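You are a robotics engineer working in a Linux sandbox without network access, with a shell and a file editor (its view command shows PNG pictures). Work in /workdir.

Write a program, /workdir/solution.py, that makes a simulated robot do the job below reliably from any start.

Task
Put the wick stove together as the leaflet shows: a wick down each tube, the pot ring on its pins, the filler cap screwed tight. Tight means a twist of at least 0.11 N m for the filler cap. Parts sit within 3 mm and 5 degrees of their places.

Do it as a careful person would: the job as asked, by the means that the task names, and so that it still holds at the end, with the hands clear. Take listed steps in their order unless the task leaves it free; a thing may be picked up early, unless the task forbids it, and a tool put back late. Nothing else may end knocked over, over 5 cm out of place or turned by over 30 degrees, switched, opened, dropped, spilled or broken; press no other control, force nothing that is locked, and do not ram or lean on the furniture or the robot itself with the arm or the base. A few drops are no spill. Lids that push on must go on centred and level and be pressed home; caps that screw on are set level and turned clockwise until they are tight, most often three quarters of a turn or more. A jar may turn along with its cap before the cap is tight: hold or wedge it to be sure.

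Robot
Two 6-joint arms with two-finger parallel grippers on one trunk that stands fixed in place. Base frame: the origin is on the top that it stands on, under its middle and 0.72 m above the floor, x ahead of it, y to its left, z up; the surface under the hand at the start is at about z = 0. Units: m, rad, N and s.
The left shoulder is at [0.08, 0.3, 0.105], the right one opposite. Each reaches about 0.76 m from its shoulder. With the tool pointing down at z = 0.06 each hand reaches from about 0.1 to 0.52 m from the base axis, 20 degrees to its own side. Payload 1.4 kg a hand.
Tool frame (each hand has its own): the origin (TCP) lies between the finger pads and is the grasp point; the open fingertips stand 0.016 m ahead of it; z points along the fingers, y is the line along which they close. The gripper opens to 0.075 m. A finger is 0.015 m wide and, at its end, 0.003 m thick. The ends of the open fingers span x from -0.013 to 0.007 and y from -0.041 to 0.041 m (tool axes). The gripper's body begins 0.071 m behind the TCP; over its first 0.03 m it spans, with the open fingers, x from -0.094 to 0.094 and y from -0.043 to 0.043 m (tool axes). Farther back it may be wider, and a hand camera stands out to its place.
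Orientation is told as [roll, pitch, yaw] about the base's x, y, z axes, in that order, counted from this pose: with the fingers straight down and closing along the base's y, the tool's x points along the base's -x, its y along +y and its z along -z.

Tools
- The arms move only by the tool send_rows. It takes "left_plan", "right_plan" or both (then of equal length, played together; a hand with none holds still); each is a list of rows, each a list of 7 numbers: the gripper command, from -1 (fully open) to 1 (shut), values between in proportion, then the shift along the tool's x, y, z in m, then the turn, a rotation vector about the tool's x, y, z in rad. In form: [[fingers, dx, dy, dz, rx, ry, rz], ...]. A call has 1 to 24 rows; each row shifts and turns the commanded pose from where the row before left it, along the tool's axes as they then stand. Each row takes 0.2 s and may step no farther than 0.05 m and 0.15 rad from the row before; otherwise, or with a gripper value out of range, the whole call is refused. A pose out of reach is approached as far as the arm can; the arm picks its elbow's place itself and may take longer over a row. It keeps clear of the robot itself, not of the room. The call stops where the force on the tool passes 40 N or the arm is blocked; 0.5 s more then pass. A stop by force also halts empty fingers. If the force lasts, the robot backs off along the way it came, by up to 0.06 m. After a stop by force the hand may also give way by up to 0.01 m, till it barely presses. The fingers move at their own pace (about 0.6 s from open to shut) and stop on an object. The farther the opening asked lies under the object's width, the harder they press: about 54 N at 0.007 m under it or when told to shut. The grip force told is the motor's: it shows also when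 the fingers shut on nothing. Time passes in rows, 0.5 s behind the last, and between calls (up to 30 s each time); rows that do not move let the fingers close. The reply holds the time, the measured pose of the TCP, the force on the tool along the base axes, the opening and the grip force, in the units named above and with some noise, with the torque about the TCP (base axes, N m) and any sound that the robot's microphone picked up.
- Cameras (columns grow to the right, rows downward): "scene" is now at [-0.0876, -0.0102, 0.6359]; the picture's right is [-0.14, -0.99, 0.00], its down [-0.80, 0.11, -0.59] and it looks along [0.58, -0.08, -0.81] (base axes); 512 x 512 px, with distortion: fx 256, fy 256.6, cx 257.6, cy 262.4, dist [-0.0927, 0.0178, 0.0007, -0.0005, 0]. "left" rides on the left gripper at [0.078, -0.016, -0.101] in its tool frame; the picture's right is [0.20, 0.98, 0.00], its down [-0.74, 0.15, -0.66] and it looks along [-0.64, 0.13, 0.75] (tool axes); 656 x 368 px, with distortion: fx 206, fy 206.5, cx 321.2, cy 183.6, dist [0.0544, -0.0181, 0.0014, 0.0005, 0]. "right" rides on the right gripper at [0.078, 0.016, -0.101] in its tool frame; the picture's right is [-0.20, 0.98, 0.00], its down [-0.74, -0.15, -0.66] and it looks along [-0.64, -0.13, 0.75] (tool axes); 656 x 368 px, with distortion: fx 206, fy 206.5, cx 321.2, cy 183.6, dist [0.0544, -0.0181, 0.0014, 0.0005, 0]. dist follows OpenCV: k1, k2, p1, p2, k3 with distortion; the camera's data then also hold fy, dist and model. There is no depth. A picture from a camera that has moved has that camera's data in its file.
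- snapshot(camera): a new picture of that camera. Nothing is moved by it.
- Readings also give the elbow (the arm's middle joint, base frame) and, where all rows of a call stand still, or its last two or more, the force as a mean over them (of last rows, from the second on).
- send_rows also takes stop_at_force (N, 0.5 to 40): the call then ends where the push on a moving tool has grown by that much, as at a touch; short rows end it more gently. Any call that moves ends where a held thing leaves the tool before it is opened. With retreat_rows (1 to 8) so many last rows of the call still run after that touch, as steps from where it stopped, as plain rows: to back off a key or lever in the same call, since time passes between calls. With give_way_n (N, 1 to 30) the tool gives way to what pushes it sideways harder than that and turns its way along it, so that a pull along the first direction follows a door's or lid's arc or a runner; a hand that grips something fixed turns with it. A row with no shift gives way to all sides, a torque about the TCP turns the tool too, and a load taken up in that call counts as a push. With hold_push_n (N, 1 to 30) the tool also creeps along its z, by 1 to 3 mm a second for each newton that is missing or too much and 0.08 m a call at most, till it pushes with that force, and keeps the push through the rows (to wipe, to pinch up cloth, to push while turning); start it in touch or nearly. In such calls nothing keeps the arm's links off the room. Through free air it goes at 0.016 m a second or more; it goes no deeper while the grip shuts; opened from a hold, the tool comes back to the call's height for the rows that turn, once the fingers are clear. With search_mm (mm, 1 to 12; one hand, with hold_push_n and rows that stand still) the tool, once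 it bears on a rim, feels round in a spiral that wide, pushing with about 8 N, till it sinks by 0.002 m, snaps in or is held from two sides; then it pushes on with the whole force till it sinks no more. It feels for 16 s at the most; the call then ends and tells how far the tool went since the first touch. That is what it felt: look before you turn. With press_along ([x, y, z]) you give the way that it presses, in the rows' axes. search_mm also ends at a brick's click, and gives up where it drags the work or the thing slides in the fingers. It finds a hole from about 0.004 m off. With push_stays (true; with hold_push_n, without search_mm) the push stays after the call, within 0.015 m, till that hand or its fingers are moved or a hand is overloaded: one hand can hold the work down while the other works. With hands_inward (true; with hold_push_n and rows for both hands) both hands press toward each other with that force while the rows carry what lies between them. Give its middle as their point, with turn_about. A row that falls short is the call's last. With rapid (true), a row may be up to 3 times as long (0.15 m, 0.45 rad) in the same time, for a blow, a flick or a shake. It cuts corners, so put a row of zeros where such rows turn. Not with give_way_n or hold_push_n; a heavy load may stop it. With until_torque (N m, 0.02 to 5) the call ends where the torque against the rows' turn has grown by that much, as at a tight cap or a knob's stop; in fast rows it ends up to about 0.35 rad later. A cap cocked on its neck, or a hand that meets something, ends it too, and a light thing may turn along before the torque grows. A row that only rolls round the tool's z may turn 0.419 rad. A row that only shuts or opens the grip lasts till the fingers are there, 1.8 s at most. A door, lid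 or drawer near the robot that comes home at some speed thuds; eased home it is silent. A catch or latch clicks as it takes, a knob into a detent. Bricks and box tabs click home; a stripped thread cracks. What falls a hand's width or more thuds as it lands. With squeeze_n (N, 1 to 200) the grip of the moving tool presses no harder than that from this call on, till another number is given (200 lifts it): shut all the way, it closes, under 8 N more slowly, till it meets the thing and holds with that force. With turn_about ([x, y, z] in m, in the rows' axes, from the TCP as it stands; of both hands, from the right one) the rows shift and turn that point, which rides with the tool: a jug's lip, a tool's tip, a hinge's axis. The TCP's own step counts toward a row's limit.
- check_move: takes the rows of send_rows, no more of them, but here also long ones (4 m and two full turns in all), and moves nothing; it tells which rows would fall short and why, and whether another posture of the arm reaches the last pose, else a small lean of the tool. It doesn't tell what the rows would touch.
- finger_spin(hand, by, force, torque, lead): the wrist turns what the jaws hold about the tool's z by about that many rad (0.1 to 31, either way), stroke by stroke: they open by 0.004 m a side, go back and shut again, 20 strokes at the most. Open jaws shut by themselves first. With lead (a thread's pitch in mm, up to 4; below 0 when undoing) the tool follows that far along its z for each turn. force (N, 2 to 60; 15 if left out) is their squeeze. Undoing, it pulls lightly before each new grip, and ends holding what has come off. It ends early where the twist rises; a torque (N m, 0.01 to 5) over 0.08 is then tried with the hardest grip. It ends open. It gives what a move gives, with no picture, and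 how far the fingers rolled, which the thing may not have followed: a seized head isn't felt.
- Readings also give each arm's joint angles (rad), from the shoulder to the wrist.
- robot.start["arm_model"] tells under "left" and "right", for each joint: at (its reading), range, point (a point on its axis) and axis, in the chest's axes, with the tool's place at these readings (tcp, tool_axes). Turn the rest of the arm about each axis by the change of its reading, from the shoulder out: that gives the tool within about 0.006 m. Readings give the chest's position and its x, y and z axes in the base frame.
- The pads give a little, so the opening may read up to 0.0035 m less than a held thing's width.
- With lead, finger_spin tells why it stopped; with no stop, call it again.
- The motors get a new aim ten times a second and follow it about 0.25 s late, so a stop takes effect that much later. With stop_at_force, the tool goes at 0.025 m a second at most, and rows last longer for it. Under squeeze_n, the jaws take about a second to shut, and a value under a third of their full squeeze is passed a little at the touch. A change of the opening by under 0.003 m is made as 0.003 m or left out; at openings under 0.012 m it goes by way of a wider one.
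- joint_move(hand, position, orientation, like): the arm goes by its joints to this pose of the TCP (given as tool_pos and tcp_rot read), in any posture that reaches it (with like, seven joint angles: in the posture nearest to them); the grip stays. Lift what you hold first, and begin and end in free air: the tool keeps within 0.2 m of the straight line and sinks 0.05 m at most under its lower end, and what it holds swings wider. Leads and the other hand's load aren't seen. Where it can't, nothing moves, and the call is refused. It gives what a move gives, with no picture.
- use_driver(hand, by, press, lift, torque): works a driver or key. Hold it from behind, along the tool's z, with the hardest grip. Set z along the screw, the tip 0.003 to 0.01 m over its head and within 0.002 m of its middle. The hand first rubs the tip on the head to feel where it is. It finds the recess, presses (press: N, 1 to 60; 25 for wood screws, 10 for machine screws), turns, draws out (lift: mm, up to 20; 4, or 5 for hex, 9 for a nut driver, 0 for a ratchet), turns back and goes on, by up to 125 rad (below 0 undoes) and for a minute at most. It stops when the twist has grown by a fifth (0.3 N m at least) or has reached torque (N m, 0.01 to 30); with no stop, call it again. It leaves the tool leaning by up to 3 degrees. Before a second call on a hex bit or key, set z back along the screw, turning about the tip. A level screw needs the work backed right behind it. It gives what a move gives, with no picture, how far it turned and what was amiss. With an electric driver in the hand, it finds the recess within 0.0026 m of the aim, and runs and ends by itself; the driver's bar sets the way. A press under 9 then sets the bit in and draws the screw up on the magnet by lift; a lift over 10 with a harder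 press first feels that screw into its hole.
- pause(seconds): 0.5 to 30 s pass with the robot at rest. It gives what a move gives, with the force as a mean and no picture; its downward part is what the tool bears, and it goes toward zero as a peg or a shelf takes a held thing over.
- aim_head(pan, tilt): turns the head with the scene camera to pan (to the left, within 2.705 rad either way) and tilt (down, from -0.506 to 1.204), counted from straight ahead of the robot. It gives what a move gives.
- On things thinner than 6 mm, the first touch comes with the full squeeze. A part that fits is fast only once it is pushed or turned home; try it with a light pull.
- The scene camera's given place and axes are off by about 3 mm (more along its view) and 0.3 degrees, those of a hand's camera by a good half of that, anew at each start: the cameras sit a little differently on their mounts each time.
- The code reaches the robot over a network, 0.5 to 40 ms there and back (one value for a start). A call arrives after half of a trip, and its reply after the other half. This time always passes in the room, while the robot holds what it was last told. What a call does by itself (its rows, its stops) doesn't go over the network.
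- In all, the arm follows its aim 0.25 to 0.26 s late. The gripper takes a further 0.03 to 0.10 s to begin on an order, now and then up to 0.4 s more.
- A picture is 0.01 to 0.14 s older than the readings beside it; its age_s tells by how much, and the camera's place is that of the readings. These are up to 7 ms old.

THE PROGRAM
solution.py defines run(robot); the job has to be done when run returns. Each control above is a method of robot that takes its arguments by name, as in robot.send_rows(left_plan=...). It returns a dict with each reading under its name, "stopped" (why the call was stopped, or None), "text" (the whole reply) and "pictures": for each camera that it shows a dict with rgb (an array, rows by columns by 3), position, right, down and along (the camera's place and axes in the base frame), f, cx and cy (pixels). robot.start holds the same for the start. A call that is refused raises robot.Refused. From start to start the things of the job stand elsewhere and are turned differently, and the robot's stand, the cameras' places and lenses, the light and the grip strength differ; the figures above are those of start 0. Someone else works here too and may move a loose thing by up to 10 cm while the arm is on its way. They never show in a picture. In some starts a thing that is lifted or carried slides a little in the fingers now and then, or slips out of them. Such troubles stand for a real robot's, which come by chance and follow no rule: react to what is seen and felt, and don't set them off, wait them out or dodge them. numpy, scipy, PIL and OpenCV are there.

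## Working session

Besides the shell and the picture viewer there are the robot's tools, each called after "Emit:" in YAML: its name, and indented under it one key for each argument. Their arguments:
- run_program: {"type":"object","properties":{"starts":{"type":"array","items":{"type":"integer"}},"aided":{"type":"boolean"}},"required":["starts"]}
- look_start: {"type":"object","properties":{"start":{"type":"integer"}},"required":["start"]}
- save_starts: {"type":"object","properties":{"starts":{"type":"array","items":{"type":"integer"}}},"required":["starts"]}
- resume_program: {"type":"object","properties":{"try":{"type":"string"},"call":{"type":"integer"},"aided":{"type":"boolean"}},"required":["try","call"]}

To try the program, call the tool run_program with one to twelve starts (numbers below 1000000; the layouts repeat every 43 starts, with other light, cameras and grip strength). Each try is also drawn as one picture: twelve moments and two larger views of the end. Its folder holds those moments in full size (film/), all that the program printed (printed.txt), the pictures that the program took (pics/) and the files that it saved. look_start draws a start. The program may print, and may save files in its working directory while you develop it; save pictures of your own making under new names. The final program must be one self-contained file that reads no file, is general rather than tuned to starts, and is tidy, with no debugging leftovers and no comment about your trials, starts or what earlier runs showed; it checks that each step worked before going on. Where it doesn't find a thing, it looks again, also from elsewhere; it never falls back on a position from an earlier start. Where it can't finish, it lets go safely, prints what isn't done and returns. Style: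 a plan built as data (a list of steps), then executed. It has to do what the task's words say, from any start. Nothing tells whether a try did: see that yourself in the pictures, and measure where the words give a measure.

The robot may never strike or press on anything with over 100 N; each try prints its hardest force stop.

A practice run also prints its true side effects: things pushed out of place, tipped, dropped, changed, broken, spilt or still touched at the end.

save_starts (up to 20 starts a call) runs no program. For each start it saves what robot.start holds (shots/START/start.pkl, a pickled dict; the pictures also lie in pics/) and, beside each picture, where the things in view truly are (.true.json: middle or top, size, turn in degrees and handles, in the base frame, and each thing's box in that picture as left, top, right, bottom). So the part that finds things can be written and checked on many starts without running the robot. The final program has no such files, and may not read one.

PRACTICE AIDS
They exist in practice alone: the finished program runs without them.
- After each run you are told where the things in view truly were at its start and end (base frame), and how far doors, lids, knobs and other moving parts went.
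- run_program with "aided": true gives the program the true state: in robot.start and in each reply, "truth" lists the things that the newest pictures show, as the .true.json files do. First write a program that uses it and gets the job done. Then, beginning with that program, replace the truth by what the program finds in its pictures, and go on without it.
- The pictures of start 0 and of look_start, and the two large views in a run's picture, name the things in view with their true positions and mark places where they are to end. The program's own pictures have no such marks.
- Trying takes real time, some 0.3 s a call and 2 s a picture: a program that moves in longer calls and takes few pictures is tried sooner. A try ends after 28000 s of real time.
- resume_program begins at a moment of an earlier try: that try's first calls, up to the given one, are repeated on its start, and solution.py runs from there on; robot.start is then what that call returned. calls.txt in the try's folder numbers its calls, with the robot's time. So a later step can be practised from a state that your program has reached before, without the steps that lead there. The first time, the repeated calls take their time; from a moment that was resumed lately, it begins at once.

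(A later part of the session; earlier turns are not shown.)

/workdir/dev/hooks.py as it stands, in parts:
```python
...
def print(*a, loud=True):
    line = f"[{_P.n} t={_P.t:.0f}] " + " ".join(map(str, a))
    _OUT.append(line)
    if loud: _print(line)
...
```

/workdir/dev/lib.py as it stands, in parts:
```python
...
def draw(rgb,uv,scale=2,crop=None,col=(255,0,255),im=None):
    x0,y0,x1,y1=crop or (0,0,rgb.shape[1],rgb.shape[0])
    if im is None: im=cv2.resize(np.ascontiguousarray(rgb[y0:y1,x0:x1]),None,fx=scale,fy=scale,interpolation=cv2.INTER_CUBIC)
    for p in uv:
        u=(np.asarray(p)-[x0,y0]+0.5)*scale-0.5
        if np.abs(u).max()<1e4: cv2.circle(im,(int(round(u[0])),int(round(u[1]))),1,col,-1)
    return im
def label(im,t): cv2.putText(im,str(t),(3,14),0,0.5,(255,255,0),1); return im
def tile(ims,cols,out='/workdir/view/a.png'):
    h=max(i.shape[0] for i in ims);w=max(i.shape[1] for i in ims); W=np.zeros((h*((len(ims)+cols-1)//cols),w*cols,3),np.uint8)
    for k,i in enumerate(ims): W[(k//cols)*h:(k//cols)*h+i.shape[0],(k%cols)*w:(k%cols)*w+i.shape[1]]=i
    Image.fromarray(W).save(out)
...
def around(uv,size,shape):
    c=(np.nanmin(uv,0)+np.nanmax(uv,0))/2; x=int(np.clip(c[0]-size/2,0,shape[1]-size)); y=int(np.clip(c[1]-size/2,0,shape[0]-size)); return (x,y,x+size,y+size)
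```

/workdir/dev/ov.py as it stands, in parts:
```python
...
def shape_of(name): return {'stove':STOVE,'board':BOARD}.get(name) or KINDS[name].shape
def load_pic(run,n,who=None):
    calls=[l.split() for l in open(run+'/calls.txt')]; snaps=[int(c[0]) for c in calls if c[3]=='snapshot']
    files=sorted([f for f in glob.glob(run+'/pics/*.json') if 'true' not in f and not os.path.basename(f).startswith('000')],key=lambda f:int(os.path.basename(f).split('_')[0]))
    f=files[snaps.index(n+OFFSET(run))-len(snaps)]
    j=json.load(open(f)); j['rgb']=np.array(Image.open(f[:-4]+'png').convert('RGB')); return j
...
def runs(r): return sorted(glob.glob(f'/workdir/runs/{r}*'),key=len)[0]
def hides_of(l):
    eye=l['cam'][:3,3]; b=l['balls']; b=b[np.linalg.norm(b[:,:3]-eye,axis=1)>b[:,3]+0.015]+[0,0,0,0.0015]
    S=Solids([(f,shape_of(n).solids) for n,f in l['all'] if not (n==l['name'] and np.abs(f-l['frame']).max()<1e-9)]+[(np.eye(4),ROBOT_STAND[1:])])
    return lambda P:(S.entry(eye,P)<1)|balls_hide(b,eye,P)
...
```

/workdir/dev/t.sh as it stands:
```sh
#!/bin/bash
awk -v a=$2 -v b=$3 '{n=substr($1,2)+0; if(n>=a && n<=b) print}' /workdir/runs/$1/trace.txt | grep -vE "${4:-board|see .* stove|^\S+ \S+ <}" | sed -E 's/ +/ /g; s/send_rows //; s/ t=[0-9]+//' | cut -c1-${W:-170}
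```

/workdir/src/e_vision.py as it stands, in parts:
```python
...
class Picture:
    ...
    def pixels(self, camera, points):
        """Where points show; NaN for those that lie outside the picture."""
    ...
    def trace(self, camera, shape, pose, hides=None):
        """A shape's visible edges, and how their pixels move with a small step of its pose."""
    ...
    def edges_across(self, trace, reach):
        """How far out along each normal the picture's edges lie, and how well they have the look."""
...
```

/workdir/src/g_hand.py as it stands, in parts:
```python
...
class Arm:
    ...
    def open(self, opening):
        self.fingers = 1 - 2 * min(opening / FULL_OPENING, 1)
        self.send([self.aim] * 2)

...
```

Emit:
run_program:
  starts: [131,132,134,136,137,138,140,141,142,144]
  aided: true

```text
start 131: the program ran to its end; ended at 863 s after 503 calls; force stops 0; side effects: none; picture: runs/027_start131/film.png
truly, at the start (base frame, m): waxed wick middle [0.3, 0.195, 0.044], turned -90.0 degrees; waxed wick middle [0.34, 0.195, 0.044], turned -90.0 degrees; waxed wick middle [0.38, 0.195, 0.044], turned -90.0 degrees; waxed wick middle [0.3, 0.155, 0.044], turned -90.0 degrees; waxed wick middle [0.34, 0.155, 0.044], turned -90.0 degrees; waxed wick middle [0.38, 0.155, 0.044], turned -90.0 degrees; inner sleeve middle [0.457, 0.155, 0.053], turned 178.0 degrees; outer sleeve middle [0.235, 0.316, 0.055], turned -141.0 degrees; wind shield middle [0.48, 0.353, 0.043], turned 100.0 degrees; flame spreader middle [0.254, -0.342, 0.028], turned -101.0 degrees; pot ring middle [0.42, -0.336, 0.039], turned -90.0 degrees; wick stove leaflet middle [0.628, -0.29, 0.133], turned -90.0 degrees; stove tank middle [0.315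, -0.041, 0.111], turned -90.0 degrees; wick board middle [0.36, -0.03, 0.022], turned -90.0 degrees
truly, at the end (base frame, m): inner sleeve middle [0.315, -0.02, 0.143], turned 157.0 degrees; outer sleeve middle [0.314, -0.02, 0.145], turned -166.0 degrees; wind shield middle [0.316, -0.021, 0.133], turned 19.0 degrees; flame spreader middle [0.315, -0.019, 0.186], turned -15.0 degrees; pot ring middle [0.307, -0.025, 0.207], turned 30.0 degrees; filler cap middle [0.314, -0.148, 0.082], turned 91.0 degrees; wick stove leaflet middle [0.628, -0.29, 0.133], turned -90.0 degrees; stove tank middle [0.315, -0.041, 0.111], turned -90.0 degrees; wick board middle [0.36, -0.03, 0.022], turned -90.0 degrees
[497 t=854] twist on the cap: 0.69 N m
[503 t=863] the stove is put together
[503 t=863] finished; cpu 238

start 132: the program ran to its end; ended at 881 s after 502 calls; force stops 0; side effects: none; picture: runs/027_start132/film.png
truly, at the start (base frame, m): waxed wick middle [0.3, 0.195, 0.044], turned -90.0 degrees; waxed wick middle [0.34, 0.195, 0.044], turned -90.0 degrees; waxed wick middle [0.38, 0.195, 0.044], turned -90.0 degrees; waxed wick middle [0.3, 0.155, 0.044], turned -90.0 degrees; waxed wick middle [0.34, 0.155, 0.044], turned -90.0 degrees; waxed wick middle [0.38, 0.155, 0.044], turned -90.0 degrees; inner sleeve middle [0.522, 0.166, 0.053], turned -168.0 degrees; outer sleeve middle [0.203, 0.351, 0.055], turned 36.0 degrees; wind shield middle [0.452, 0.345, 0.043], turned -105.0 degrees; flame spreader middle [0.204, -0.363, 0.028], turned 59.0 degrees; pot ring middle [0.42, -0.336, 0.039], turned -90.0 degrees; filler cap middle [0.295, -0.246, 0.024], turned -96.0 degrees; wick stove leaflet middle [0.628, -0.29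, 0.133], turned -90.0 degrees; stove tank middle [0.315, -0.041, 0.111], turned -90.0 degrees; wick board middle [0.36, -0.03, 0.022], turned -90.0 degrees
truly, at the end (base frame, m): inner sleeve middle [0.314, -0.021, 0.143], turned 154.0 degrees; outer sleeve middle [0.315, -0.021, 0.145], turned 4.0 degrees; wind shield middle [0.315, -0.021, 0.133], turned 170.0 degrees; flame spreader middle [0.315, -0.021, 0.186], turned 177.0 degrees; pot ring middle [0.307, -0.024, 0.207], turned 30.0 degrees; filler cap middle [0.314, -0.149, 0.082], turned 18.0 degrees; wick stove leaflet middle [0.628, -0.29, 0.133], turned -90.0 degrees; stove tank middle [0.315, -0.041, 0.111], turned -90.0 degrees; wick board middle [0.36, -0.03, 0.022], turned -90.0 degrees
[496 t=872] twist on the cap: 0.36 N m
[502 t=881] the stove is put together
[502 t=881] finished; cpu 243

start 134: the program ran to its end; ended at 886 s after 509 calls; force stops 0; side effects: none; picture: runs/027_start134/film.png
truly, at the start (base frame, m): waxed wick middle [0.3, 0.195, 0.044], turned -90.0 degrees; waxed wick middle [0.34, 0.195, 0.044], turned -90.0 degrees; waxed wick middle [0.38, 0.195, 0.044], turned -90.0 degrees; waxed wick middle [0.3, 0.155, 0.044], turned -90.0 degrees; waxed wick middle [0.34, 0.155, 0.044], turned -90.0 degrees; waxed wick middle [0.38, 0.155, 0.044], turned -90.0 degrees; inner sleeve middle [0.513, 0.058, 0.053], turned -40.0 degrees; outer sleeve middle [0.203, 0.187, 0.055], turned 54.0 degrees; wind shield middle [0.489, 0.289, 0.043], turned 57.0 degrees; flame spreader middle [0.237, -0.277, 0.028], turned -143.0 degrees; pot ring middle [0.42, -0.336, 0.039], turned -90.0 degrees; filler cap middle [0.277, -0.438, 0.024], turned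 162.0 degrees; wick stove leaflet middle [0.633, -0.273, 0.133], turned -90.0 degrees; stove tank middle [0.315, -0.041, 0.111], turned -90.0 degrees; wick board middle [0.36, -0.03, 0.022], turned -90.0 degrees
truly, at the end (base frame, m): inner sleeve middle [0.315, -0.02, 0.143], turned -75.0 degrees; outer sleeve middle [0.315, -0.02, 0.145], turned 29.0 degrees; wind shield middle [0.316, -0.021, 0.133], turned -16.0 degrees; flame spreader middle [0.314, -0.019, 0.186], turned -59.0 degrees; pot ring middle [0.307, -0.025, 0.207], turned 30.0 degrees; filler cap middle [0.315, -0.148, 0.082], turned -61.0 degrees; wick stove leaflet middle [0.633, -0.273, 0.133], turned -90.0 degrees; stove tank middle [0.315, -0.041, 0.111], turned -90.0 degrees; wick board middle [0.36, -0.03, 0.022], turned -90.0 degrees
[503 t=877] twist on the cap: 0.35 N m
[509 t=886] the stove is put together
[509 t=886] finished; cpu 244

start 136: the program ran to its end; ended at 944 s after 546 calls; force stops 0; side effects: none; picture: runs/027_start136/film.png
truly, at the start (base frame, m): waxed wick middle [0.3, 0.295, 0.044], turned -90.0 degrees; waxed wick middle [0.34, 0.295, 0.044], turned -90.0 degrees; waxed wick middle [0.38, 0.295, 0.044], turned -90.0 degrees; waxed wick middle [0.3, 0.255, 0.044], turned -90.0 degrees; waxed wick middle [0.34, 0.255, 0.044], turned -90.0 degrees; waxed wick middle [0.38, 0.255, 0.044], turned -90.0 degrees; inner sleeve middle [0.481, 0.074, 0.053], turned -57.0 degrees; outer sleeve middle [0.25, 0.452, 0.055], turned -99.0 degrees; wind shield middle [0.489, 0.453, 0.043], turned 144.0 degrees; flame spreader middle [0.201, -0.212, 0.028], turned -154.0 degrees; pot ring middle [0.42, -0.236, 0.039], turned -90.0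 degrees; filler cap middle [0.222, -0.347, 0.024], turned -65.0 degrees; wick board middle [0.36, 0.07, 0.022], turned -90.0 degrees; stove tank middle [0.315, 0.059, 0.111], turned -90.0 degrees; wick stove leaflet middle [0.628, -0.19, 0.133], turned -90.0 degrees
truly, at the end (base frame, m): inner sleeve middle [0.315, 0.079, 0.143], turned -81.0 degrees; outer sleeve middle [0.315, 0.08, 0.145], turned -170.0 degrees; wind shield middle [0.315, 0.08, 0.133], turned 48.0 degrees; flame spreader middle [0.315, 0.078, 0.186], turned -117.0 degrees; pot ring middle [0.315, 0.09, 0.207], turned -90.0 degrees; filler cap middle [0.315, -0.048, 0.082], turned 125.0 degrees; stove tank middle [0.315, 0.059, 0.111], turned -90.0 degrees; wick board middle [0.36, 0.07, 0.022], turned -90.0 degrees; wick stove leaflet middle [0.628, -0.19, 0.133], turned -90.0 degrees
[233 t=451] setback: the inner sleeve isn't to be seen in the hand
[540 t=936] twist on the cap: 0.34 N m
[546 t=944] the stove is put together
[546 t=944] finished; cpu 286

start 137: the program ran to its end; ended at 973 s after 527 calls; force stops 0; side effects: none; picture: runs/027_start137/film.png
truly, at the start (base frame, m): waxed wick middle [0.3, 0.295, 0.044], turned -90.0 degrees; waxed wick middle [0.34, 0.295, 0.044], turned -90.0 degrees; waxed wick middle [0.38, 0.295, 0.044], turned -90.0 degrees; waxed wick middle [0.3, 0.255, 0.044], turned -90.0 degrees; waxed wick middle [0.34, 0.255, 0.044], turned -90.0 degrees; waxed wick middle [0.38, 0.255, 0.044], turned -90.0 degrees; inner sleeve middle [0.488, 0.1, 0.053], turned -99.0 degrees; outer sleeve middle [0.207, 0.445, 0.055], turned 81.0 degrees; wind shield middle [0.536, 0.311, 0.041], turned -69.0 degrees; flame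 spreader middle [0.197, -0.168, 0.028], turned 63.0 degrees; pot ring middle [0.42, -0.236, 0.039], turned -90.0 degrees; filler cap middle [0.225, -0.346, 0.024], turned 6.0 degrees; wick board middle [0.36, 0.07, 0.022], turned -90.0 degrees; stove tank middle [0.315, 0.059, 0.111], turned -90.0 degrees; wick stove leaflet middle [0.628, -0.19, 0.133], turned -90.0 degrees
truly, at the end (base frame, m): inner sleeve middle [0.315, 0.08, 0.143], turned -99.0 degrees; outer sleeve middle [0.315, 0.08, 0.145], turned 12.0 degrees; wind shield middle [0.315, 0.08, 0.133], turned -141.0 degrees; flame spreader middle [0.314, 0.08, 0.186], turned 99.0 degrees; pot ring middle [0.315, 0.09, 0.207], turned -90.0 degrees; filler cap middle [0.316, -0.048, 0.082], turned -163.0 degrees; stove tank middle [0.315, 0.059, 0.111], turned -90.0 degrees; wick board middle [0.36, 0.07, 0.022], turned -90.0 degrees; wick stove leaflet middle [0.628, -0.19, 0.133], turned -90.0 degrees
[31 t=133] setback: the right arm has no free way
[343 t=655] setback: the outer sleeve isn't where it was
[521 t=965] twist on the cap: 0.42 N m
[527 t=973] the stove is put together
[527 t=973] finished; cpu 295

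start 138: the program ran to its end; ended at 916 s after 499 calls; force stops 0; side effects: none; picture: runs/027_start138/film.png
truly, at the start (base frame, m): waxed wick middle [0.3, 0.295, 0.044], turned -90.0 degrees; waxed wick middle [0.34, 0.295, 0.044], turned -90.0 degrees; waxed wick middle [0.38, 0.295, 0.044], turned -90.0 degrees; waxed wick middle [0.3, 0.255, 0.044], turned -90.0 degrees; waxed wick middle [0.34, 0.255, 0.044], turned -90.0 degrees; waxed wick middle [0.38, 0.255, 0.044], turned -90.0 degrees; inner sleeve middle [0.429, 0.284, 0.053], turned -84.0 degrees; outer sleeve middle [0.266, 0.449, 0.055], turned 146.0 degrees; wind shield middle [0.46, 0.428, 0.043], turned -95.0 degrees; flame spreader middle [0.214, -0.311, 0.028], turned -54.0 degrees; pot ring middle [0.42, -0.236, 0.039], turned -90.0 degrees; filler cap middle [0.212, -0.118, 0.024], turned -4.0 degrees; wick board middle [0.36, 0.07, 0.022], turned -90.0 degrees; stove tank middle [0.315, 0.059, 0.111], turned -90.0 degrees; wick stove leaflet middle [0.628, -0.19, 0.133], turned -90.0 degrees
truly, at the end (base frame, m): inner sleeve middle [0.314, 0.079, 0.143], turned -120.0 degrees; outer sleeve middle [0.314, 0.079, 0.145], turned 63.0 degrees; wind shield middle [0.314, 0.079, 0.133], turned 171.0 degrees; flame spreader middle [0.314, 0.079, 0.186], turned 65.0 degrees; pot ring middle [0.314, 0.089, 0.207], turned -90.0 degrees; filler cap middle [0.314, -0.048, 0.082], turned 26.0 degrees; stove tank middle [0.315, 0.059, 0.111], turned -90.0 degrees; wick board middle [0.36, 0.07, 0.022], turned -90.0 degrees; wick stove leaflet middle [0.628, -0.19, 0.133], turned -90.0 degrees
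[493 t=907] twist on the cap: 0.43 N m
[499 t=916] the stove is put together
[499 t=916] finished; cpu 290

start 140: the program ran to its end; ended at 1024 s after 627 calls; force stops 0; side effects: none; picture: runs/027_start140/film.png
truly, at the start (base frame, m): waxed wick middle [0.33, 0.145, 0.044], turned -90.0 degrees; waxed wick middle [0.33, 0.105, 0.044], turned -90.0 degrees; inner sleeve middle [0.443, 0.039, 0.053], turned -61.0 degrees; outer sleeve middle [0.191, 0.236, 0.055], turned 61.0 degrees; wind shield middle [0.432, 0.175, 0.043], turned 107.0 degrees; flame spreader middle [0.158, -0.463, 0.028], turned 154.0 degrees; pot ring middle [0.37, -0.386, 0.039], turned -90.0 degrees; filler cap middle [0.162, -0.266, 0.024], turned 166.0 degrees; wick stove leaflet middle [0.578, -0.34, 0.133], turned -90.0 degrees; wick board middle [0.31, -0.08, 0.022], turned -90.0 degrees; stove tank middle [0.265, -0.091, 0.111], turned -90.0 degrees
truly, at the end (base frame, m): inner sleeve middle [0.265, -0.071, 0.143], turned -86.0 degrees; outer sleeve middle [0.265, -0.071, 0.145], turned 68.0 degrees; wind shield middle [0.266, -0.071, 0.133], turned 58.0 degrees; flame spreader middle [0.264, -0.071, 0.186], turned -157.0 degrees; pot ring middle [0.257, -0.075, 0.207], turned 30.0 degrees; filler cap middle [0.264, -0.199, 0.082], turned -84.0 degrees; wick stove leaflet middle [0.578, -0.34, 0.133], turned -90.0 degrees; stove tank middle [0.265, -0.091, 0.111], turned -90.0 degrees; wick board middle [0.31, -0.08, 0.022], turned -90.0 degrees
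[249 t=457] setback: the flame spreader isn't where it was
[621 t=1017] twist on the cap: 0.44 N m
[627 t=1024] the stove is put together
[627 t=1024] finished; cpu 270

start 141: the program ran to its end; ended at 899 s after 508 calls; force stops 0; side effects: none; picture: runs/027_start141/film.png
truly, at the start (base frame, m): waxed wick middle [0.3, 0.295, 0.044], turned -90.0 degrees; waxed wick middle [0.34, 0.295, 0.044], turned -90.0 degrees; waxed wick middle [0.38, 0.295, 0.044], turned -90.0 degrees; waxed wick middle [0.3, 0.255, 0.044], turned -90.0 degrees; waxed wick middle [0.34, 0.255, 0.044], turned -90.0 degrees; waxed wick middle [0.38, 0.255, 0.044], turned -90.0 degrees; inner sleeve middle [0.474, 0.31, 0.053], turned -115.0 degrees; outer sleeve middle [0.182, 0.334, 0.053], turned 38.0 degrees; wind shield middle [0.498, 0.461, 0.041], turned 124.0 degrees; flame spreader middle [0.174, -0.191, 0.02], turned -102.0 degrees; pot ring middle [0.42, -0.236, 0.039], turned -90.0 degrees; filler cap middle [0.283, -0.201, 0.024], turned -84.0 degrees; wick board middle [0.36, 0.07, 0.022], turned -90.0 degrees; stove tank middle [0.315, 0.059, 0.111], turned -90.0 degrees; wick stove leaflet middle [0.628, -0.19, 0.133], turned -90.0 degrees
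truly, at the end (base frame, m): inner sleeve middle [0.315, 0.079, 0.143], turned -150.0 degrees; outer sleeve middle [0.315, 0.079, 0.145], turned -86.0 degrees; wind shield middle [0.314, 0.08, 0.133], turned 52.0 degrees; flame spreader middle [0.315, 0.079, 0.186], turned -4.0 degrees; pot ring middle [0.315, 0.088, 0.207], turned -90.0 degrees; filler cap middle [0.315, -0.048, 0.082], turned 59.0 degrees; stove tank middle [0.315, 0.059, 0.111], turned -90.0 degrees; wick board middle [0.36, 0.07, 0.022], turned -90.0 degrees; wick stove leaflet middle [0.628, -0.19, 0.133], turned -90.0 degrees
[502 t=890] twist on the cap: 0.35 N m
[508 t=899] the stove is put together
[508 t=899] finished; cpu 279

start 142: the program ran to its end; ended at 971 s after 556 calls; force stops 0; side effects: none; picture: runs/027_start142/film.png
truly, at the start (base frame, m): waxed wick middle [0.33, 0.245, 0.044], turned -90.0 degrees; waxed wick middle [0.33, 0.205, 0.044], turned -90.0 degrees; inner sleeve middle [0.469, 0.163, 0.053], turned -14.0 degrees; outer sleeve middle [0.2, 0.397, 0.055], turned 94.0 degrees; wind shield middle [0.434, 0.366, 0.043], turned 165.0 degrees; flame spreader middle [0.16, -0.223, 0.028], turned 82.0 degrees; pot ring middle [0.37, -0.286, 0.039], turned -90.0 degrees; wick stove leaflet middle [0.578, -0.24, 0.133], turned -90.0 degrees; wick board middle [0.31, 0.02, 0.022], turned -90.0 degrees; stove tank middle [0.265, 0.009, 0.111], turned -90.0 degrees
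truly, at the end (base frame, m): inner sleeve middle [0.265, 0.029, 0.143], turned -39.0 degrees; outer sleeve middle [0.265, 0.029, 0.145], turned 42.0 degrees; wind shield middle [0.265, 0.03, 0.133], turned 96.0 degrees; flame spreader middle [0.265, 0.029, 0.186], turned 118.0 degrees; pot ring middle [0.265, 0.04, 0.207], turned -90.0 degrees; filler cap middle [0.265, -0.098, 0.082], turned 75.0 degrees; wick stove leaflet middle [0.578, -0.24, 0.133], turned -90.0 degrees; stove tank middle [0.265, 0.009, 0.111], turned -90.0 degrees; wick board middle [0.31, 0.02, 0.022], turned -90.0 degrees
[550 t=962] twist on the cap: 0.44 N m
[556 t=971] the stove is put together
[556 t=971] finished; cpu 292

start 144: the program ran to its end; ended at 883 s after 480 calls; force stops 0; side effects: none; picture: runs/027_start144/film.png
truly, at the start (base frame, m): waxed wick middle [0.3, 0.295, 0.044], turned -90.0 degrees; waxed wick middle [0.34, 0.295, 0.044], turned -90.0 degrees; waxed wick middle [0.38, 0.295, 0.044], turned -90.0 degrees; waxed wick middle [0.3, 0.255, 0.044], turned -90.0 degrees; waxed wick middle [0.34, 0.255, 0.044], turned -90.0 degrees; waxed wick middle [0.38, 0.255, 0.044], turned -90.0 degrees; inner sleeve middle [0.498, 0.153, 0.053], turned 9.0 degrees; outer sleeve middle [0.276, 0.478, 0.055], turned 24.0 degrees; wind shield middle [0.47, 0.451, 0.043], turned 106.0 degrees; flame spreader middle [0.181, -0.168, 0.022], turned 5.0 degrees; pot ring middle [0.42, -0.236, 0.039], turned -90.0 degrees; filler cap middle [0.3, -0.28, 0.024], turned -104.0 degrees; wick board middle [0.36, 0.07, 0.022], turned -90.0 degrees; stove tank middle [0.315, 0.059, 0.111], turned -90.0 degrees; wick stove leaflet middle [0.628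, -0.19, 0.133], turned -90.0 degrees
truly, at the end (base frame, m): inner sleeve middle [0.315, 0.08, 0.143], turned -11.0 degrees; outer sleeve middle [0.315, 0.081, 0.145], turned -37.0 degrees; wind shield middle [0.315, 0.079, 0.133], turned 24.0 degrees; flame spreader middle [0.315, 0.08, 0.186], turned 101.0 degrees; pot ring middle [0.315, 0.089, 0.207], turned -90.0 degrees; filler cap middle [0.315, -0.048, 0.082], turned -21.0 degrees; stove tank middle [0.315, 0.059, 0.111], turned -90.0 degrees; wick board middle [0.36, 0.07, 0.022], turned -90.0 degrees; wick stove leaflet middle [0.628, -0.19, 0.133], turned -90.0 degrees
[474 t=875] twist on the cap: 0.33 N m
[480 t=883] the stove is put together
[480 t=883] finished; cpu 282
```

```bash
cd /workdir; cat > dev/wicks.py <<'E'
import pickle,sys,glob,numpy as np
for d in sorted(glob.glob(f'/workdir/runs/{sys.argv[1]}*')):
    L=pickle.load(open(d+'/log.pkl','rb')); seen={}
    for l in L:
        tank=[o for o in l['truth'] or [] if o['name']=='stove tank']
        if not tank: continue
        c=np.array(tank[0]['centre'])+[0,0.021,0]
        for o in l['truth']:
            if o['name']=='waxed wick' and o['centre'][2]<0.11:
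                v=np.array(o['centre'])-c
                if np.hypot(*v[:2])<0.05: seen[int(np.round((np.degrees(np.arctan2(v[1],v[0]))-30)/60))%6]=(round(np.hypot(*v[:2])*1000),round(o['centre'][2]*1000),o['tilt'])
    print(d[-12:],[seen.get(k) for k in range(6)])
E
python3 dev/wicks.py 027; W=170 dev/t.sh 027_start136 215 262 'board|see .* stove|^\S+ \S+ <|post_watch' | head -70;  W=170 dev/t.sh 027_start137 20 40 'board|see .* stove|^\S+ \S+ <|post_watch' | head -50
```

```text
027_start131 [(39, 94, 0), (38, 94, 0), (39, 94, 0), (39, 94, 0), (39, 94, 0), (39, 94, 0)]
027_start132 [(38, 94, 0), (38, 94, 0), (39, 94, 0), (39, 94, 0), (39, 94, 0), (39, 94, 0)]
027_start134 [(39, 94, 0), (39, 94, 0), (38, 94, 0), (39, 94, 0), (39, 94, 0), (39, 94, 0)]
027_start136 [(38, 94, 0), (38, 94, 0), (38, 94, 0), (39, 94, 0), (40, 94, 0), (39, 94, 0)]
027_start137 [(39, 94, 0), (39, 94, 0), (39, 94, 0), (39, 94, 0), (39, 94, 0), (39, 94, 0)]
027_start138 [(38, 94, 0), (38, 94, 0), (39, 94, 0), (39, 94, 0), (39, 94, 0), (39, 94, 0)]
027_start140 [(38, 94, 0), (39, 94, 0), (39, 94, 0), (40, 94, 0), (40, 94, 0), (39, 94, 0)]
027_start141 [(38, 94, 0), (39, 94, 0), (39, 94, 0), (40, 94, 0), (39, 94, 0), (39, 94, 0)]
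027_start142 [(38, 94, 0), (39, 94, 0), (39, 94, 0), (39, 94, 0), (40, 94, 0), (39, 94, 0)]
027_start144 [(38, 94, 0), (39, 94, 0), (39, 94, 0), (39, 94, 0), (39, 94, 0), (38, 94, 0)]
[215] see left inner sleeve: True 0.50/146 0.51/146 moved 0.6mm 0.2deg | err [ 0.3 -0.1 0.3] tilt 0/0 z [0.015, 0.09]
[216] left rows=5 p=[0.4781 0.0834 0.0766] F=[0.2, 0.3, 0.3] T=[-0.03, -0.01, 0.01] w=0.075 g=0.1 
[217] left rows=4 p=[0.4781 0.0834 0.0766] F=[0.5, 0.3, 0.2] T=[0.06, -0.02, 0.04] w=0.0576 g=22.1 {'squeeze_n': 25} 
[218] left rows=7 p=[0.4763 0.0834 0.122 ] F=[-0.9, 1.5, -1.4] T=[-0.04, -0.04, -0.04] w=0.0576 g=22.8 
[219] see left inner sleeve: True 0.56/128 0.56/128 moved 0.7mm 0.2deg | err [ 0.4 -0.1 0.4] tilt 0/1 z [0.06, 0.136]
[219] > set_down inner sleeve inner sleeve 
[220] left rows=15 p=[0.3115 0.0925 0.1993] F=[-0.5, 1.2, -2.5] T=[-0.05, 0.02, -0.03] w=0.0576 g=22.4 
[222] see left inner sleeve: False 0.30/128 0.40/131 moved 0.0mm 0.0deg
[222] see right inner sleeve: False 0.21/54 0.47/72 moved 0.0mm 0.0deg
[223] right rows=24 p=[ 0.2583 -0.0627 0.1322] F=[-1.9, -1.4, -2.0] T=[0.02, -0.08, -0.03] w=0.075 g=0.0 
[224] right rows=7 p=[ 0.2554 -0.0347 0.1542] F=[-1.5, -0.3, -1.6] T=[0.03, -0.04, -0.03] w=0.075 g=0.1 
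[226] see left inner sleeve: False 0.28/127 0.41/131 moved 0.0mm 0.0deg
[226] see right inner sleeve: False 0.13/98 0.38/99 moved 0.0mm 0.0deg
[227] right rows=7 p=[ 0.1932 -0.0411 0.1794] F=[-1.4, -1.8, -2.2] T=[0.04, -0.03, -0.04] w=0.075 g=0.0 
[229] see left inner sleeve: False 0.28/127 0.39/131 moved 0.0mm 0.0deg
[229] see right inner sleeve: False 0.27/87 0.44/89 moved 0.0mm 0.0deg
[230] right rows=24 p=[ 0.3102 -0.0619 0.1302] F=[-3.0, -0.9, -0.8] T=[0.0, -0.08, 0.04] w=0.075 g=0.0 
[231] right rows=6 p=[ 0.3617 -0.0553 0.1349] F=[-6.0, -0.3, -0.9] T=[-0.02, -0.06, -0.04] w=0.075 g=0.0 
[233] see left inner sleeve: False 0.30/127 0.38/131 moved 0.0mm 0.0deg
[233] see right inner sleeve: False 0.08/91 0.44/92 moved 0.0mm 0.0deg
[233] setback: the inner sleeve isn't to be seen in the hand
[233] > recover 
[234] > fit_part inner sleeve inner sleeve
[235] see left inner sleeve: True 0.44/134 0.40/131 moved 16.1mm 0.2deg | err [ 2.5 -0.8 -8.7] tilt 1/0 z [0.132, 0.207]
[236] right rows=10 p=[ 0.2666 -0.081 0.1371] F=[1.3, -0.7, -0.7] T=[0.0, 0.04, 0.02] w=0.075 g=0.1 
[236] > set_down inner sleeve inner sleeve 
[237] left rows=9 p=[0.3106 0.0966 0.2175] F=[-0.6, 0.4, -2.0] T=[0.02, -0.04, 0.04] w=0.0576 g=22.5 
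[239] see left inner sleeve: True 0.46/133 0.38/136 moved 0.3mm 0.0deg | err [ 1. -1.3 -9. ] tilt 1/1 z [0.148, 0.224]
[239] see right inner sleeve: True 0.37/69 0.59/66 0.33/132 0.36/133 moved 10.0mm 1.8deg | err [0.5 3.2 0.2] tilt 1/1 z [0.148, 0.224]
[240] left rows=6 p=[0.312 0.092 0.1929] F=[-4.1, 1.3, -3.7] T=[0.01, -0.07, 0.08] w=0.0576 g=22.4 
[242] see left inner sleeve: True 0.37/132 0.30/137 moved 0.8mm 0.5deg | err [1.1 1.8 1.4] tilt 0/1 z [0.122, 0.198]
[242] see right inner sleeve: True 0.42/92 0.49/90 moved 0.5mm 0.2deg | err [0.9 2.1 1.2] tilt 0/1 z [0.122, 0.198]
[243] left rows=3 p=[0.3126 0.0894 0.1884] F=[1.3, 0.1, 0.7] T=[0.0, 0.06, 0.03] w=0.0576 g=22.6 
[245] see left inner sleeve: True 0.42/132 0.27/136 moved 0.7mm 0.3deg | err [0.1 1.7 0.7] tilt 0/1 z [0.118, 0.194]
[245] see right inner sleeve: True 0.38/85 0.42/83 moved 0.2mm 0.1deg | err [0.1 1.9 0.7] tilt 1/1 z [0.118, 0.194]
[245] off_seat inner sleeve: side 1.4 up 12.8 tilt 0.5
[246] left rows=3 p=[0.3129 0.0899 0.1869] F=[1.4, -0.1, -0.3] T=[-0.02, -0.01, -0.03] w=0.0576 g=22.8 
[247] left rows=3 p=[0.3131 0.0908 0.185 ] F=[0.5, -1.0, -0.9] T=[0.0, 0.03, 0.0] w=0.0576 g=22.8 
[248] left rows=3 p=[0.313 0.091 0.185] F=[-0.1, 0.7, -0.9] T=[-0.01, 0.01, 0.03] w=0.0576 g=22.2 
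[249] left rows=3 p=[0.3132 0.0909 0.1877] F=[-1.8, 0.7, -2.6] T=[0.01, -0.03, 0.02] w=0.0576 g=22.4 
[251] see left inner sleeve: True 0.44/132 0.43/132 moved 0.5mm 0.2deg | err [0.7 1.2 1. ] tilt 1/1 z [0.117, 0.193]
[251] see right inner sleeve: True 0.41/84 0.45/84 moved 0.3mm 0.1deg | err [0.7 1.4 0.8] tilt 1/1 z [0.117, 0.193]
[251] off_seat inner sleeve: side 1.2 up 11.9 tilt 0.8
[252] left rows=3 p=[0.3132 0.0909 0.1879] F=[-1.3, 0.9, -1.7] T=[0.03, 0.01, 0.02] w=0.0576 g=22.3 
[253] left rows=3 p=[0.3144 0.0912 0.1888] F=[-1.9, -0.1, -0.7] T=[0.0, 0.0, 0.0] w=0.0576 g=22.7 
[254] left rows=3 p=[0.3143 0.0911 0.1887] F=[-0.4, -0.4, -1.3] T=[-0.02, -0.01, 0.05] w=0.0576 g=22.6 
[255] left rows=3 p=[0.3134 0.0929 0.1849] F=[0.7, 0.0, -0.8] T=[0.04, 0.03, 0.01] w=0.0576 g=22.8 
[257] see left inner sleeve: True 0.49/129 0.34/132 moved 0.3mm 0.1deg | err [0.8 2. 1. ] tilt 1/1 z [0.114, 0.19]
[257] see right inner sleeve: True 0.42/85 0.44/85 moved 0.2mm 0.0deg | err [0.9 2.1 0.9] tilt 1/1 z [0.114, 0.19]
[257] off_seat inner sleeve: side 1.2 up 9.0 tilt 0.9
[258] left rows=3 p=[0.3142 0.0922 0.1876] F=[-1.0, 0.1, -1.0] T=[0.01, 0.01, 0.0] w=0.0576 g=22.1 
[260] see left inner sleeve: True 0.47/132 0.43/131 moved 0.2mm 0.1deg | err [0.6 1.1 0.8] tilt 1/1 z [0.117, 0.193]
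[260] see right inner sleeve: True 0.38/85 0.44/86 moved 0.3mm 0.1deg | err [0.7 1.3 0.8] tilt 1/1 z [0.117, 0.193]
[260] off_seat inner sleeve: side 0.2 up 12.0 tilt 0.7
[261] left rows=5 p=[0.314 0.0914 0.1753] F=[1.7, -1.5, 2.3] T=[0.02, -0.02, 0.03] w=0.0576 g=22.7 
[261] off_seat inner sleeve: side 0.7 up -0.2 tilt 0.3
[261] off_seat inner sleeve: side 0.7 up -0.2 tilt 0.3
[261] > let_go left
[262] left rows=2 p=[0.3139 0.091 0.1753] F=[1.5, 0.3, 0.5] T=[0.02, 0.03, -0.04] w=0.0746 g=0.1 
[21] right rows=9 p=[0.3218 0.0207 0.2149] F=[-1.0, -0.8, -1.5] T=[0.0, -0.02, 0.01] w=0.0751 g=0.1 
[22] > park right
[23] right rows=14 p=[ 0.346 -0.2962 0.2234] F=[-0.1, -0.2, 0.9] T=[0.02, -0.01, -0.02] w=0.0751 g=0.0 
[24] > find 
[24] candidate inner sleeve: ev 13 wit 0 at [ 0.546 -0.096 0.043] tilt 88 looks 5
[24] candidate flame spreader: ev 40 wit 1 at [ 0.204 -0.169 0.028] tilt 3 looks 5
[24] candidate wind shield: ev 81 wit 2 at [0.545 0.311 0.041] tilt 12 looks 5
[24] candidate outer sleeve: ev -23 wit 1 at [0.335 0.11 0.169] tilt 90 looks 5
[24] candidate pot ring: ev 91 wit 2 at [ 0.428 -0.246 0.038] tilt 0 looks 5
[24] candidate filler cap: ev 9 wit 0 at [ 0.229 -0.344 0.029] tilt 41 looks 5
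[25] left rows=18 p=[ 0.5003 -0.1099 0.1663] F=[2.6, -1.7, 0.6] T=[0.06, 0.03, -0.09] w=0.0751 g=0.0 
[26] candidate inner sleeve: ev 85 wit 4 at [0.497 0.1 0.053] tilt 0 looks 6
[26] candidate flame spreader: ev 40 wit 1 at [ 0.204 -0.169 0.028] tilt 3 looks 6
[26] candidate outer sleeve: ev -23 wit 1 at [0.335 0.111 0.168] tilt 90 looks 6
[26] candidate filler cap: ev 9 wit 0 at [ 0.229 -0.344 0.029] tilt 41 looks 6
[27] left rows=24 p=[ 0.1113 -0.1457 0.1619] F=[0.3, 1.2, -0.6] T=[0.0, 0.01, 0.01] w=0.0751 g=0.1 
[28] candidate flame spreader: ev 68 wit 2 at [ 0.205 -0.169 0.028] tilt 2 looks 7
[28] candidate outer sleeve: ev -16 wit 1 at [ 0.062 -0.222 0.056] tilt 86 looks 7
[28] candidate filler cap: ev 16 wit 2 at [ 0.232 -0.347 0.022] tilt 2 looks 7
[29] left rows=7 p=[ 0.1246 -0.117 0.2003] F=[-1.3, 2.3, -0.9] T=[0.03, 0.02, 0.03] w=0.0751 g=0.2 
[30] candidate outer sleeve: ev -31 wit 1 at [ 0.062 -0.222 0.056] tilt 86 looks 8
[30] > park left 
[31] left rows=21 p=[0.3453 0.2974 0.2126] F=[1.2, -0.7, 0.8] T=[-0.04, 0.04, -0.04] w=0.0751 g=0.1 
[31] setback: the right arm has no free way
[31] > recover 
[32] > survey 
[33] left rows=8 p=[0.2425 0.2119 0.2613] F=[0.2, 0.9, -2.8] T=[-0.05, -0.06, -0.01] w=0.0751 g=0.0 
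[35] left rows=16 p=[0.4396 0.17 0.2325] F=[-0.8, -0.2, -0.8] T=[0.04, 0.01, 0.02] w=0.0751 g=0.0 
[37] left rows=23 p=[ 0.3152 -0.0175 0.2448] F=[-0.3, 1.0, -1.1] T=[-0.03, 0.01, -0.04] w=0.0751 g=0.0 
[39] left rows=7 p=[0.3009 0.0611 0.2418] F=[1.0, -1.8, 1.3] T=[0.08, 0.02, 0.06] w=0.0751 g=0.0 
[40] > park left
```

View /workdir/runs/027_start140/film.png

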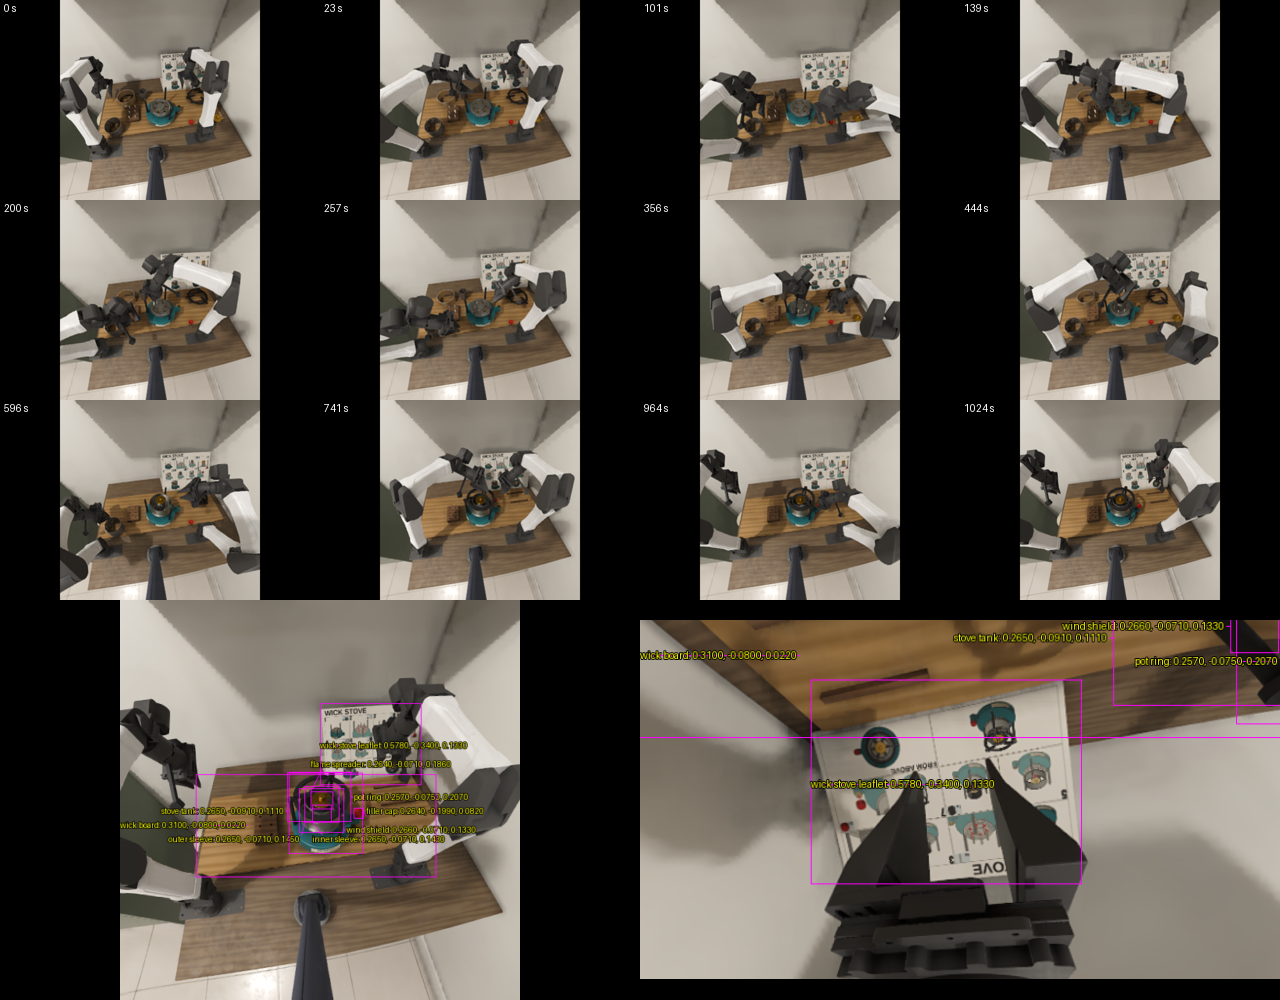

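```bash
cd /workdir/dev && cat > /tmp/x/ov2.py <<'E'
from ov import *
run=runs(sys.argv[1]); L=pickle.load(open(run+'/log.pkl','rb')); ims=[]
for n,who in [x.split(':') for x in sys.argv[3:]]:
    n=int(n); l=[l for l in L if l['n'] in (n,n+1) and l['who']==who and sys.argv[2] in l['name']][0]
    shot=load_pic(run,n); pic=Picture(shot); sh=shape_of(l['name']); tr=pic.trace(l['cam'],sh,l['frame'],hides_of(l))
    off,st=pic.edges_across(tr,2); s=(st*np.exp(-0.5*(off/0.8)**2)).max(axis=1)
    crop=around(tr.pixels,180,shot['rgb'].shape); sc=330/180
    ims.append(label(draw(shot['rgb'],[],sc,crop),n))
    im=draw(shot['rgb'],tr.pixels[s>0.4],sc,crop,(0,255,0)); ims.append(draw(shot['rgb'],tr.pixels[s<=0.4],sc,crop,(255,0,0),im=im))
tile(ims,4)
E
PYTHONPATH=. python3 /tmp/x/ov2.py 027_start136 inner 219:left 221:left 222:right 244:left 245:right 257:right
```

```text
Traceback (most recent call last):
  File "/tmp/x/ov2.py", line 1, in <module>
    from ov import *
  File "/workdir/dev/ov.py", line 2, in <module>
    from lib import *
  File "/workdir/dev/lib.py", line 2, in <module>
    for f in sorted(glob.glob('/workdir/src/*.py')): exec(compile(open(f).read(),f,'exec'))
                                                     ~~~~^^^^^^^^^^^^^^^^^^^^^^^^^^^^^^^^^^
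  File "/workdir/src/a_geometry.py", line 4, in <module>
    import cv2
ModuleNotFoundError: No module named 'cv2'
```

View /workdir/view/a.png

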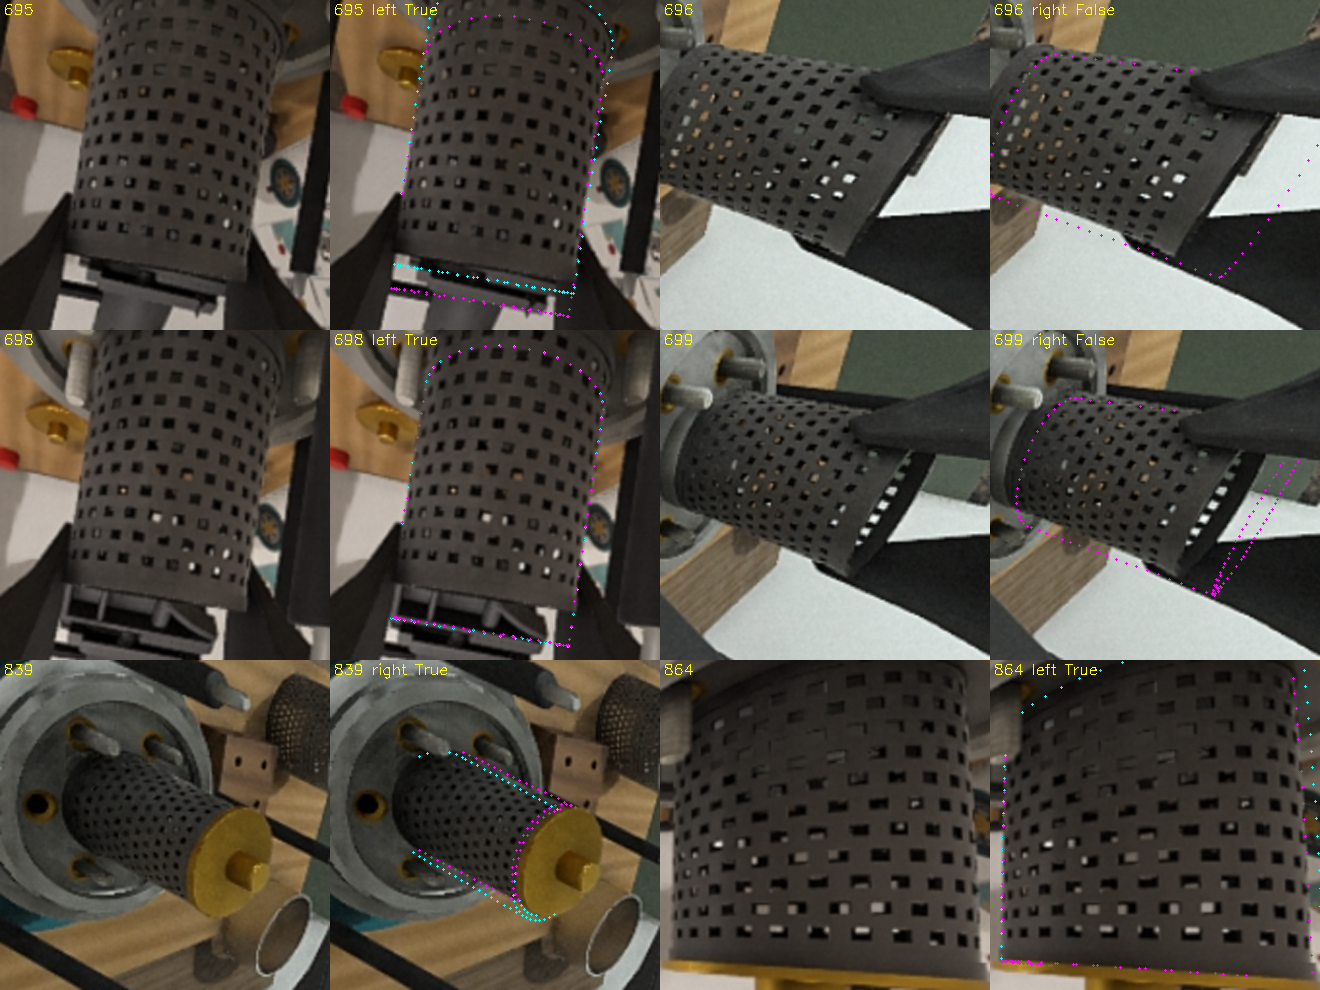

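```bash
cd /workdir/dev && cp /tmp/x/ov2.py ov2.py && python3 ov2.py 027_start136 inner 219:left 221:left 222:right 244:left 245:right 257:right
```

```text
(no output)
```

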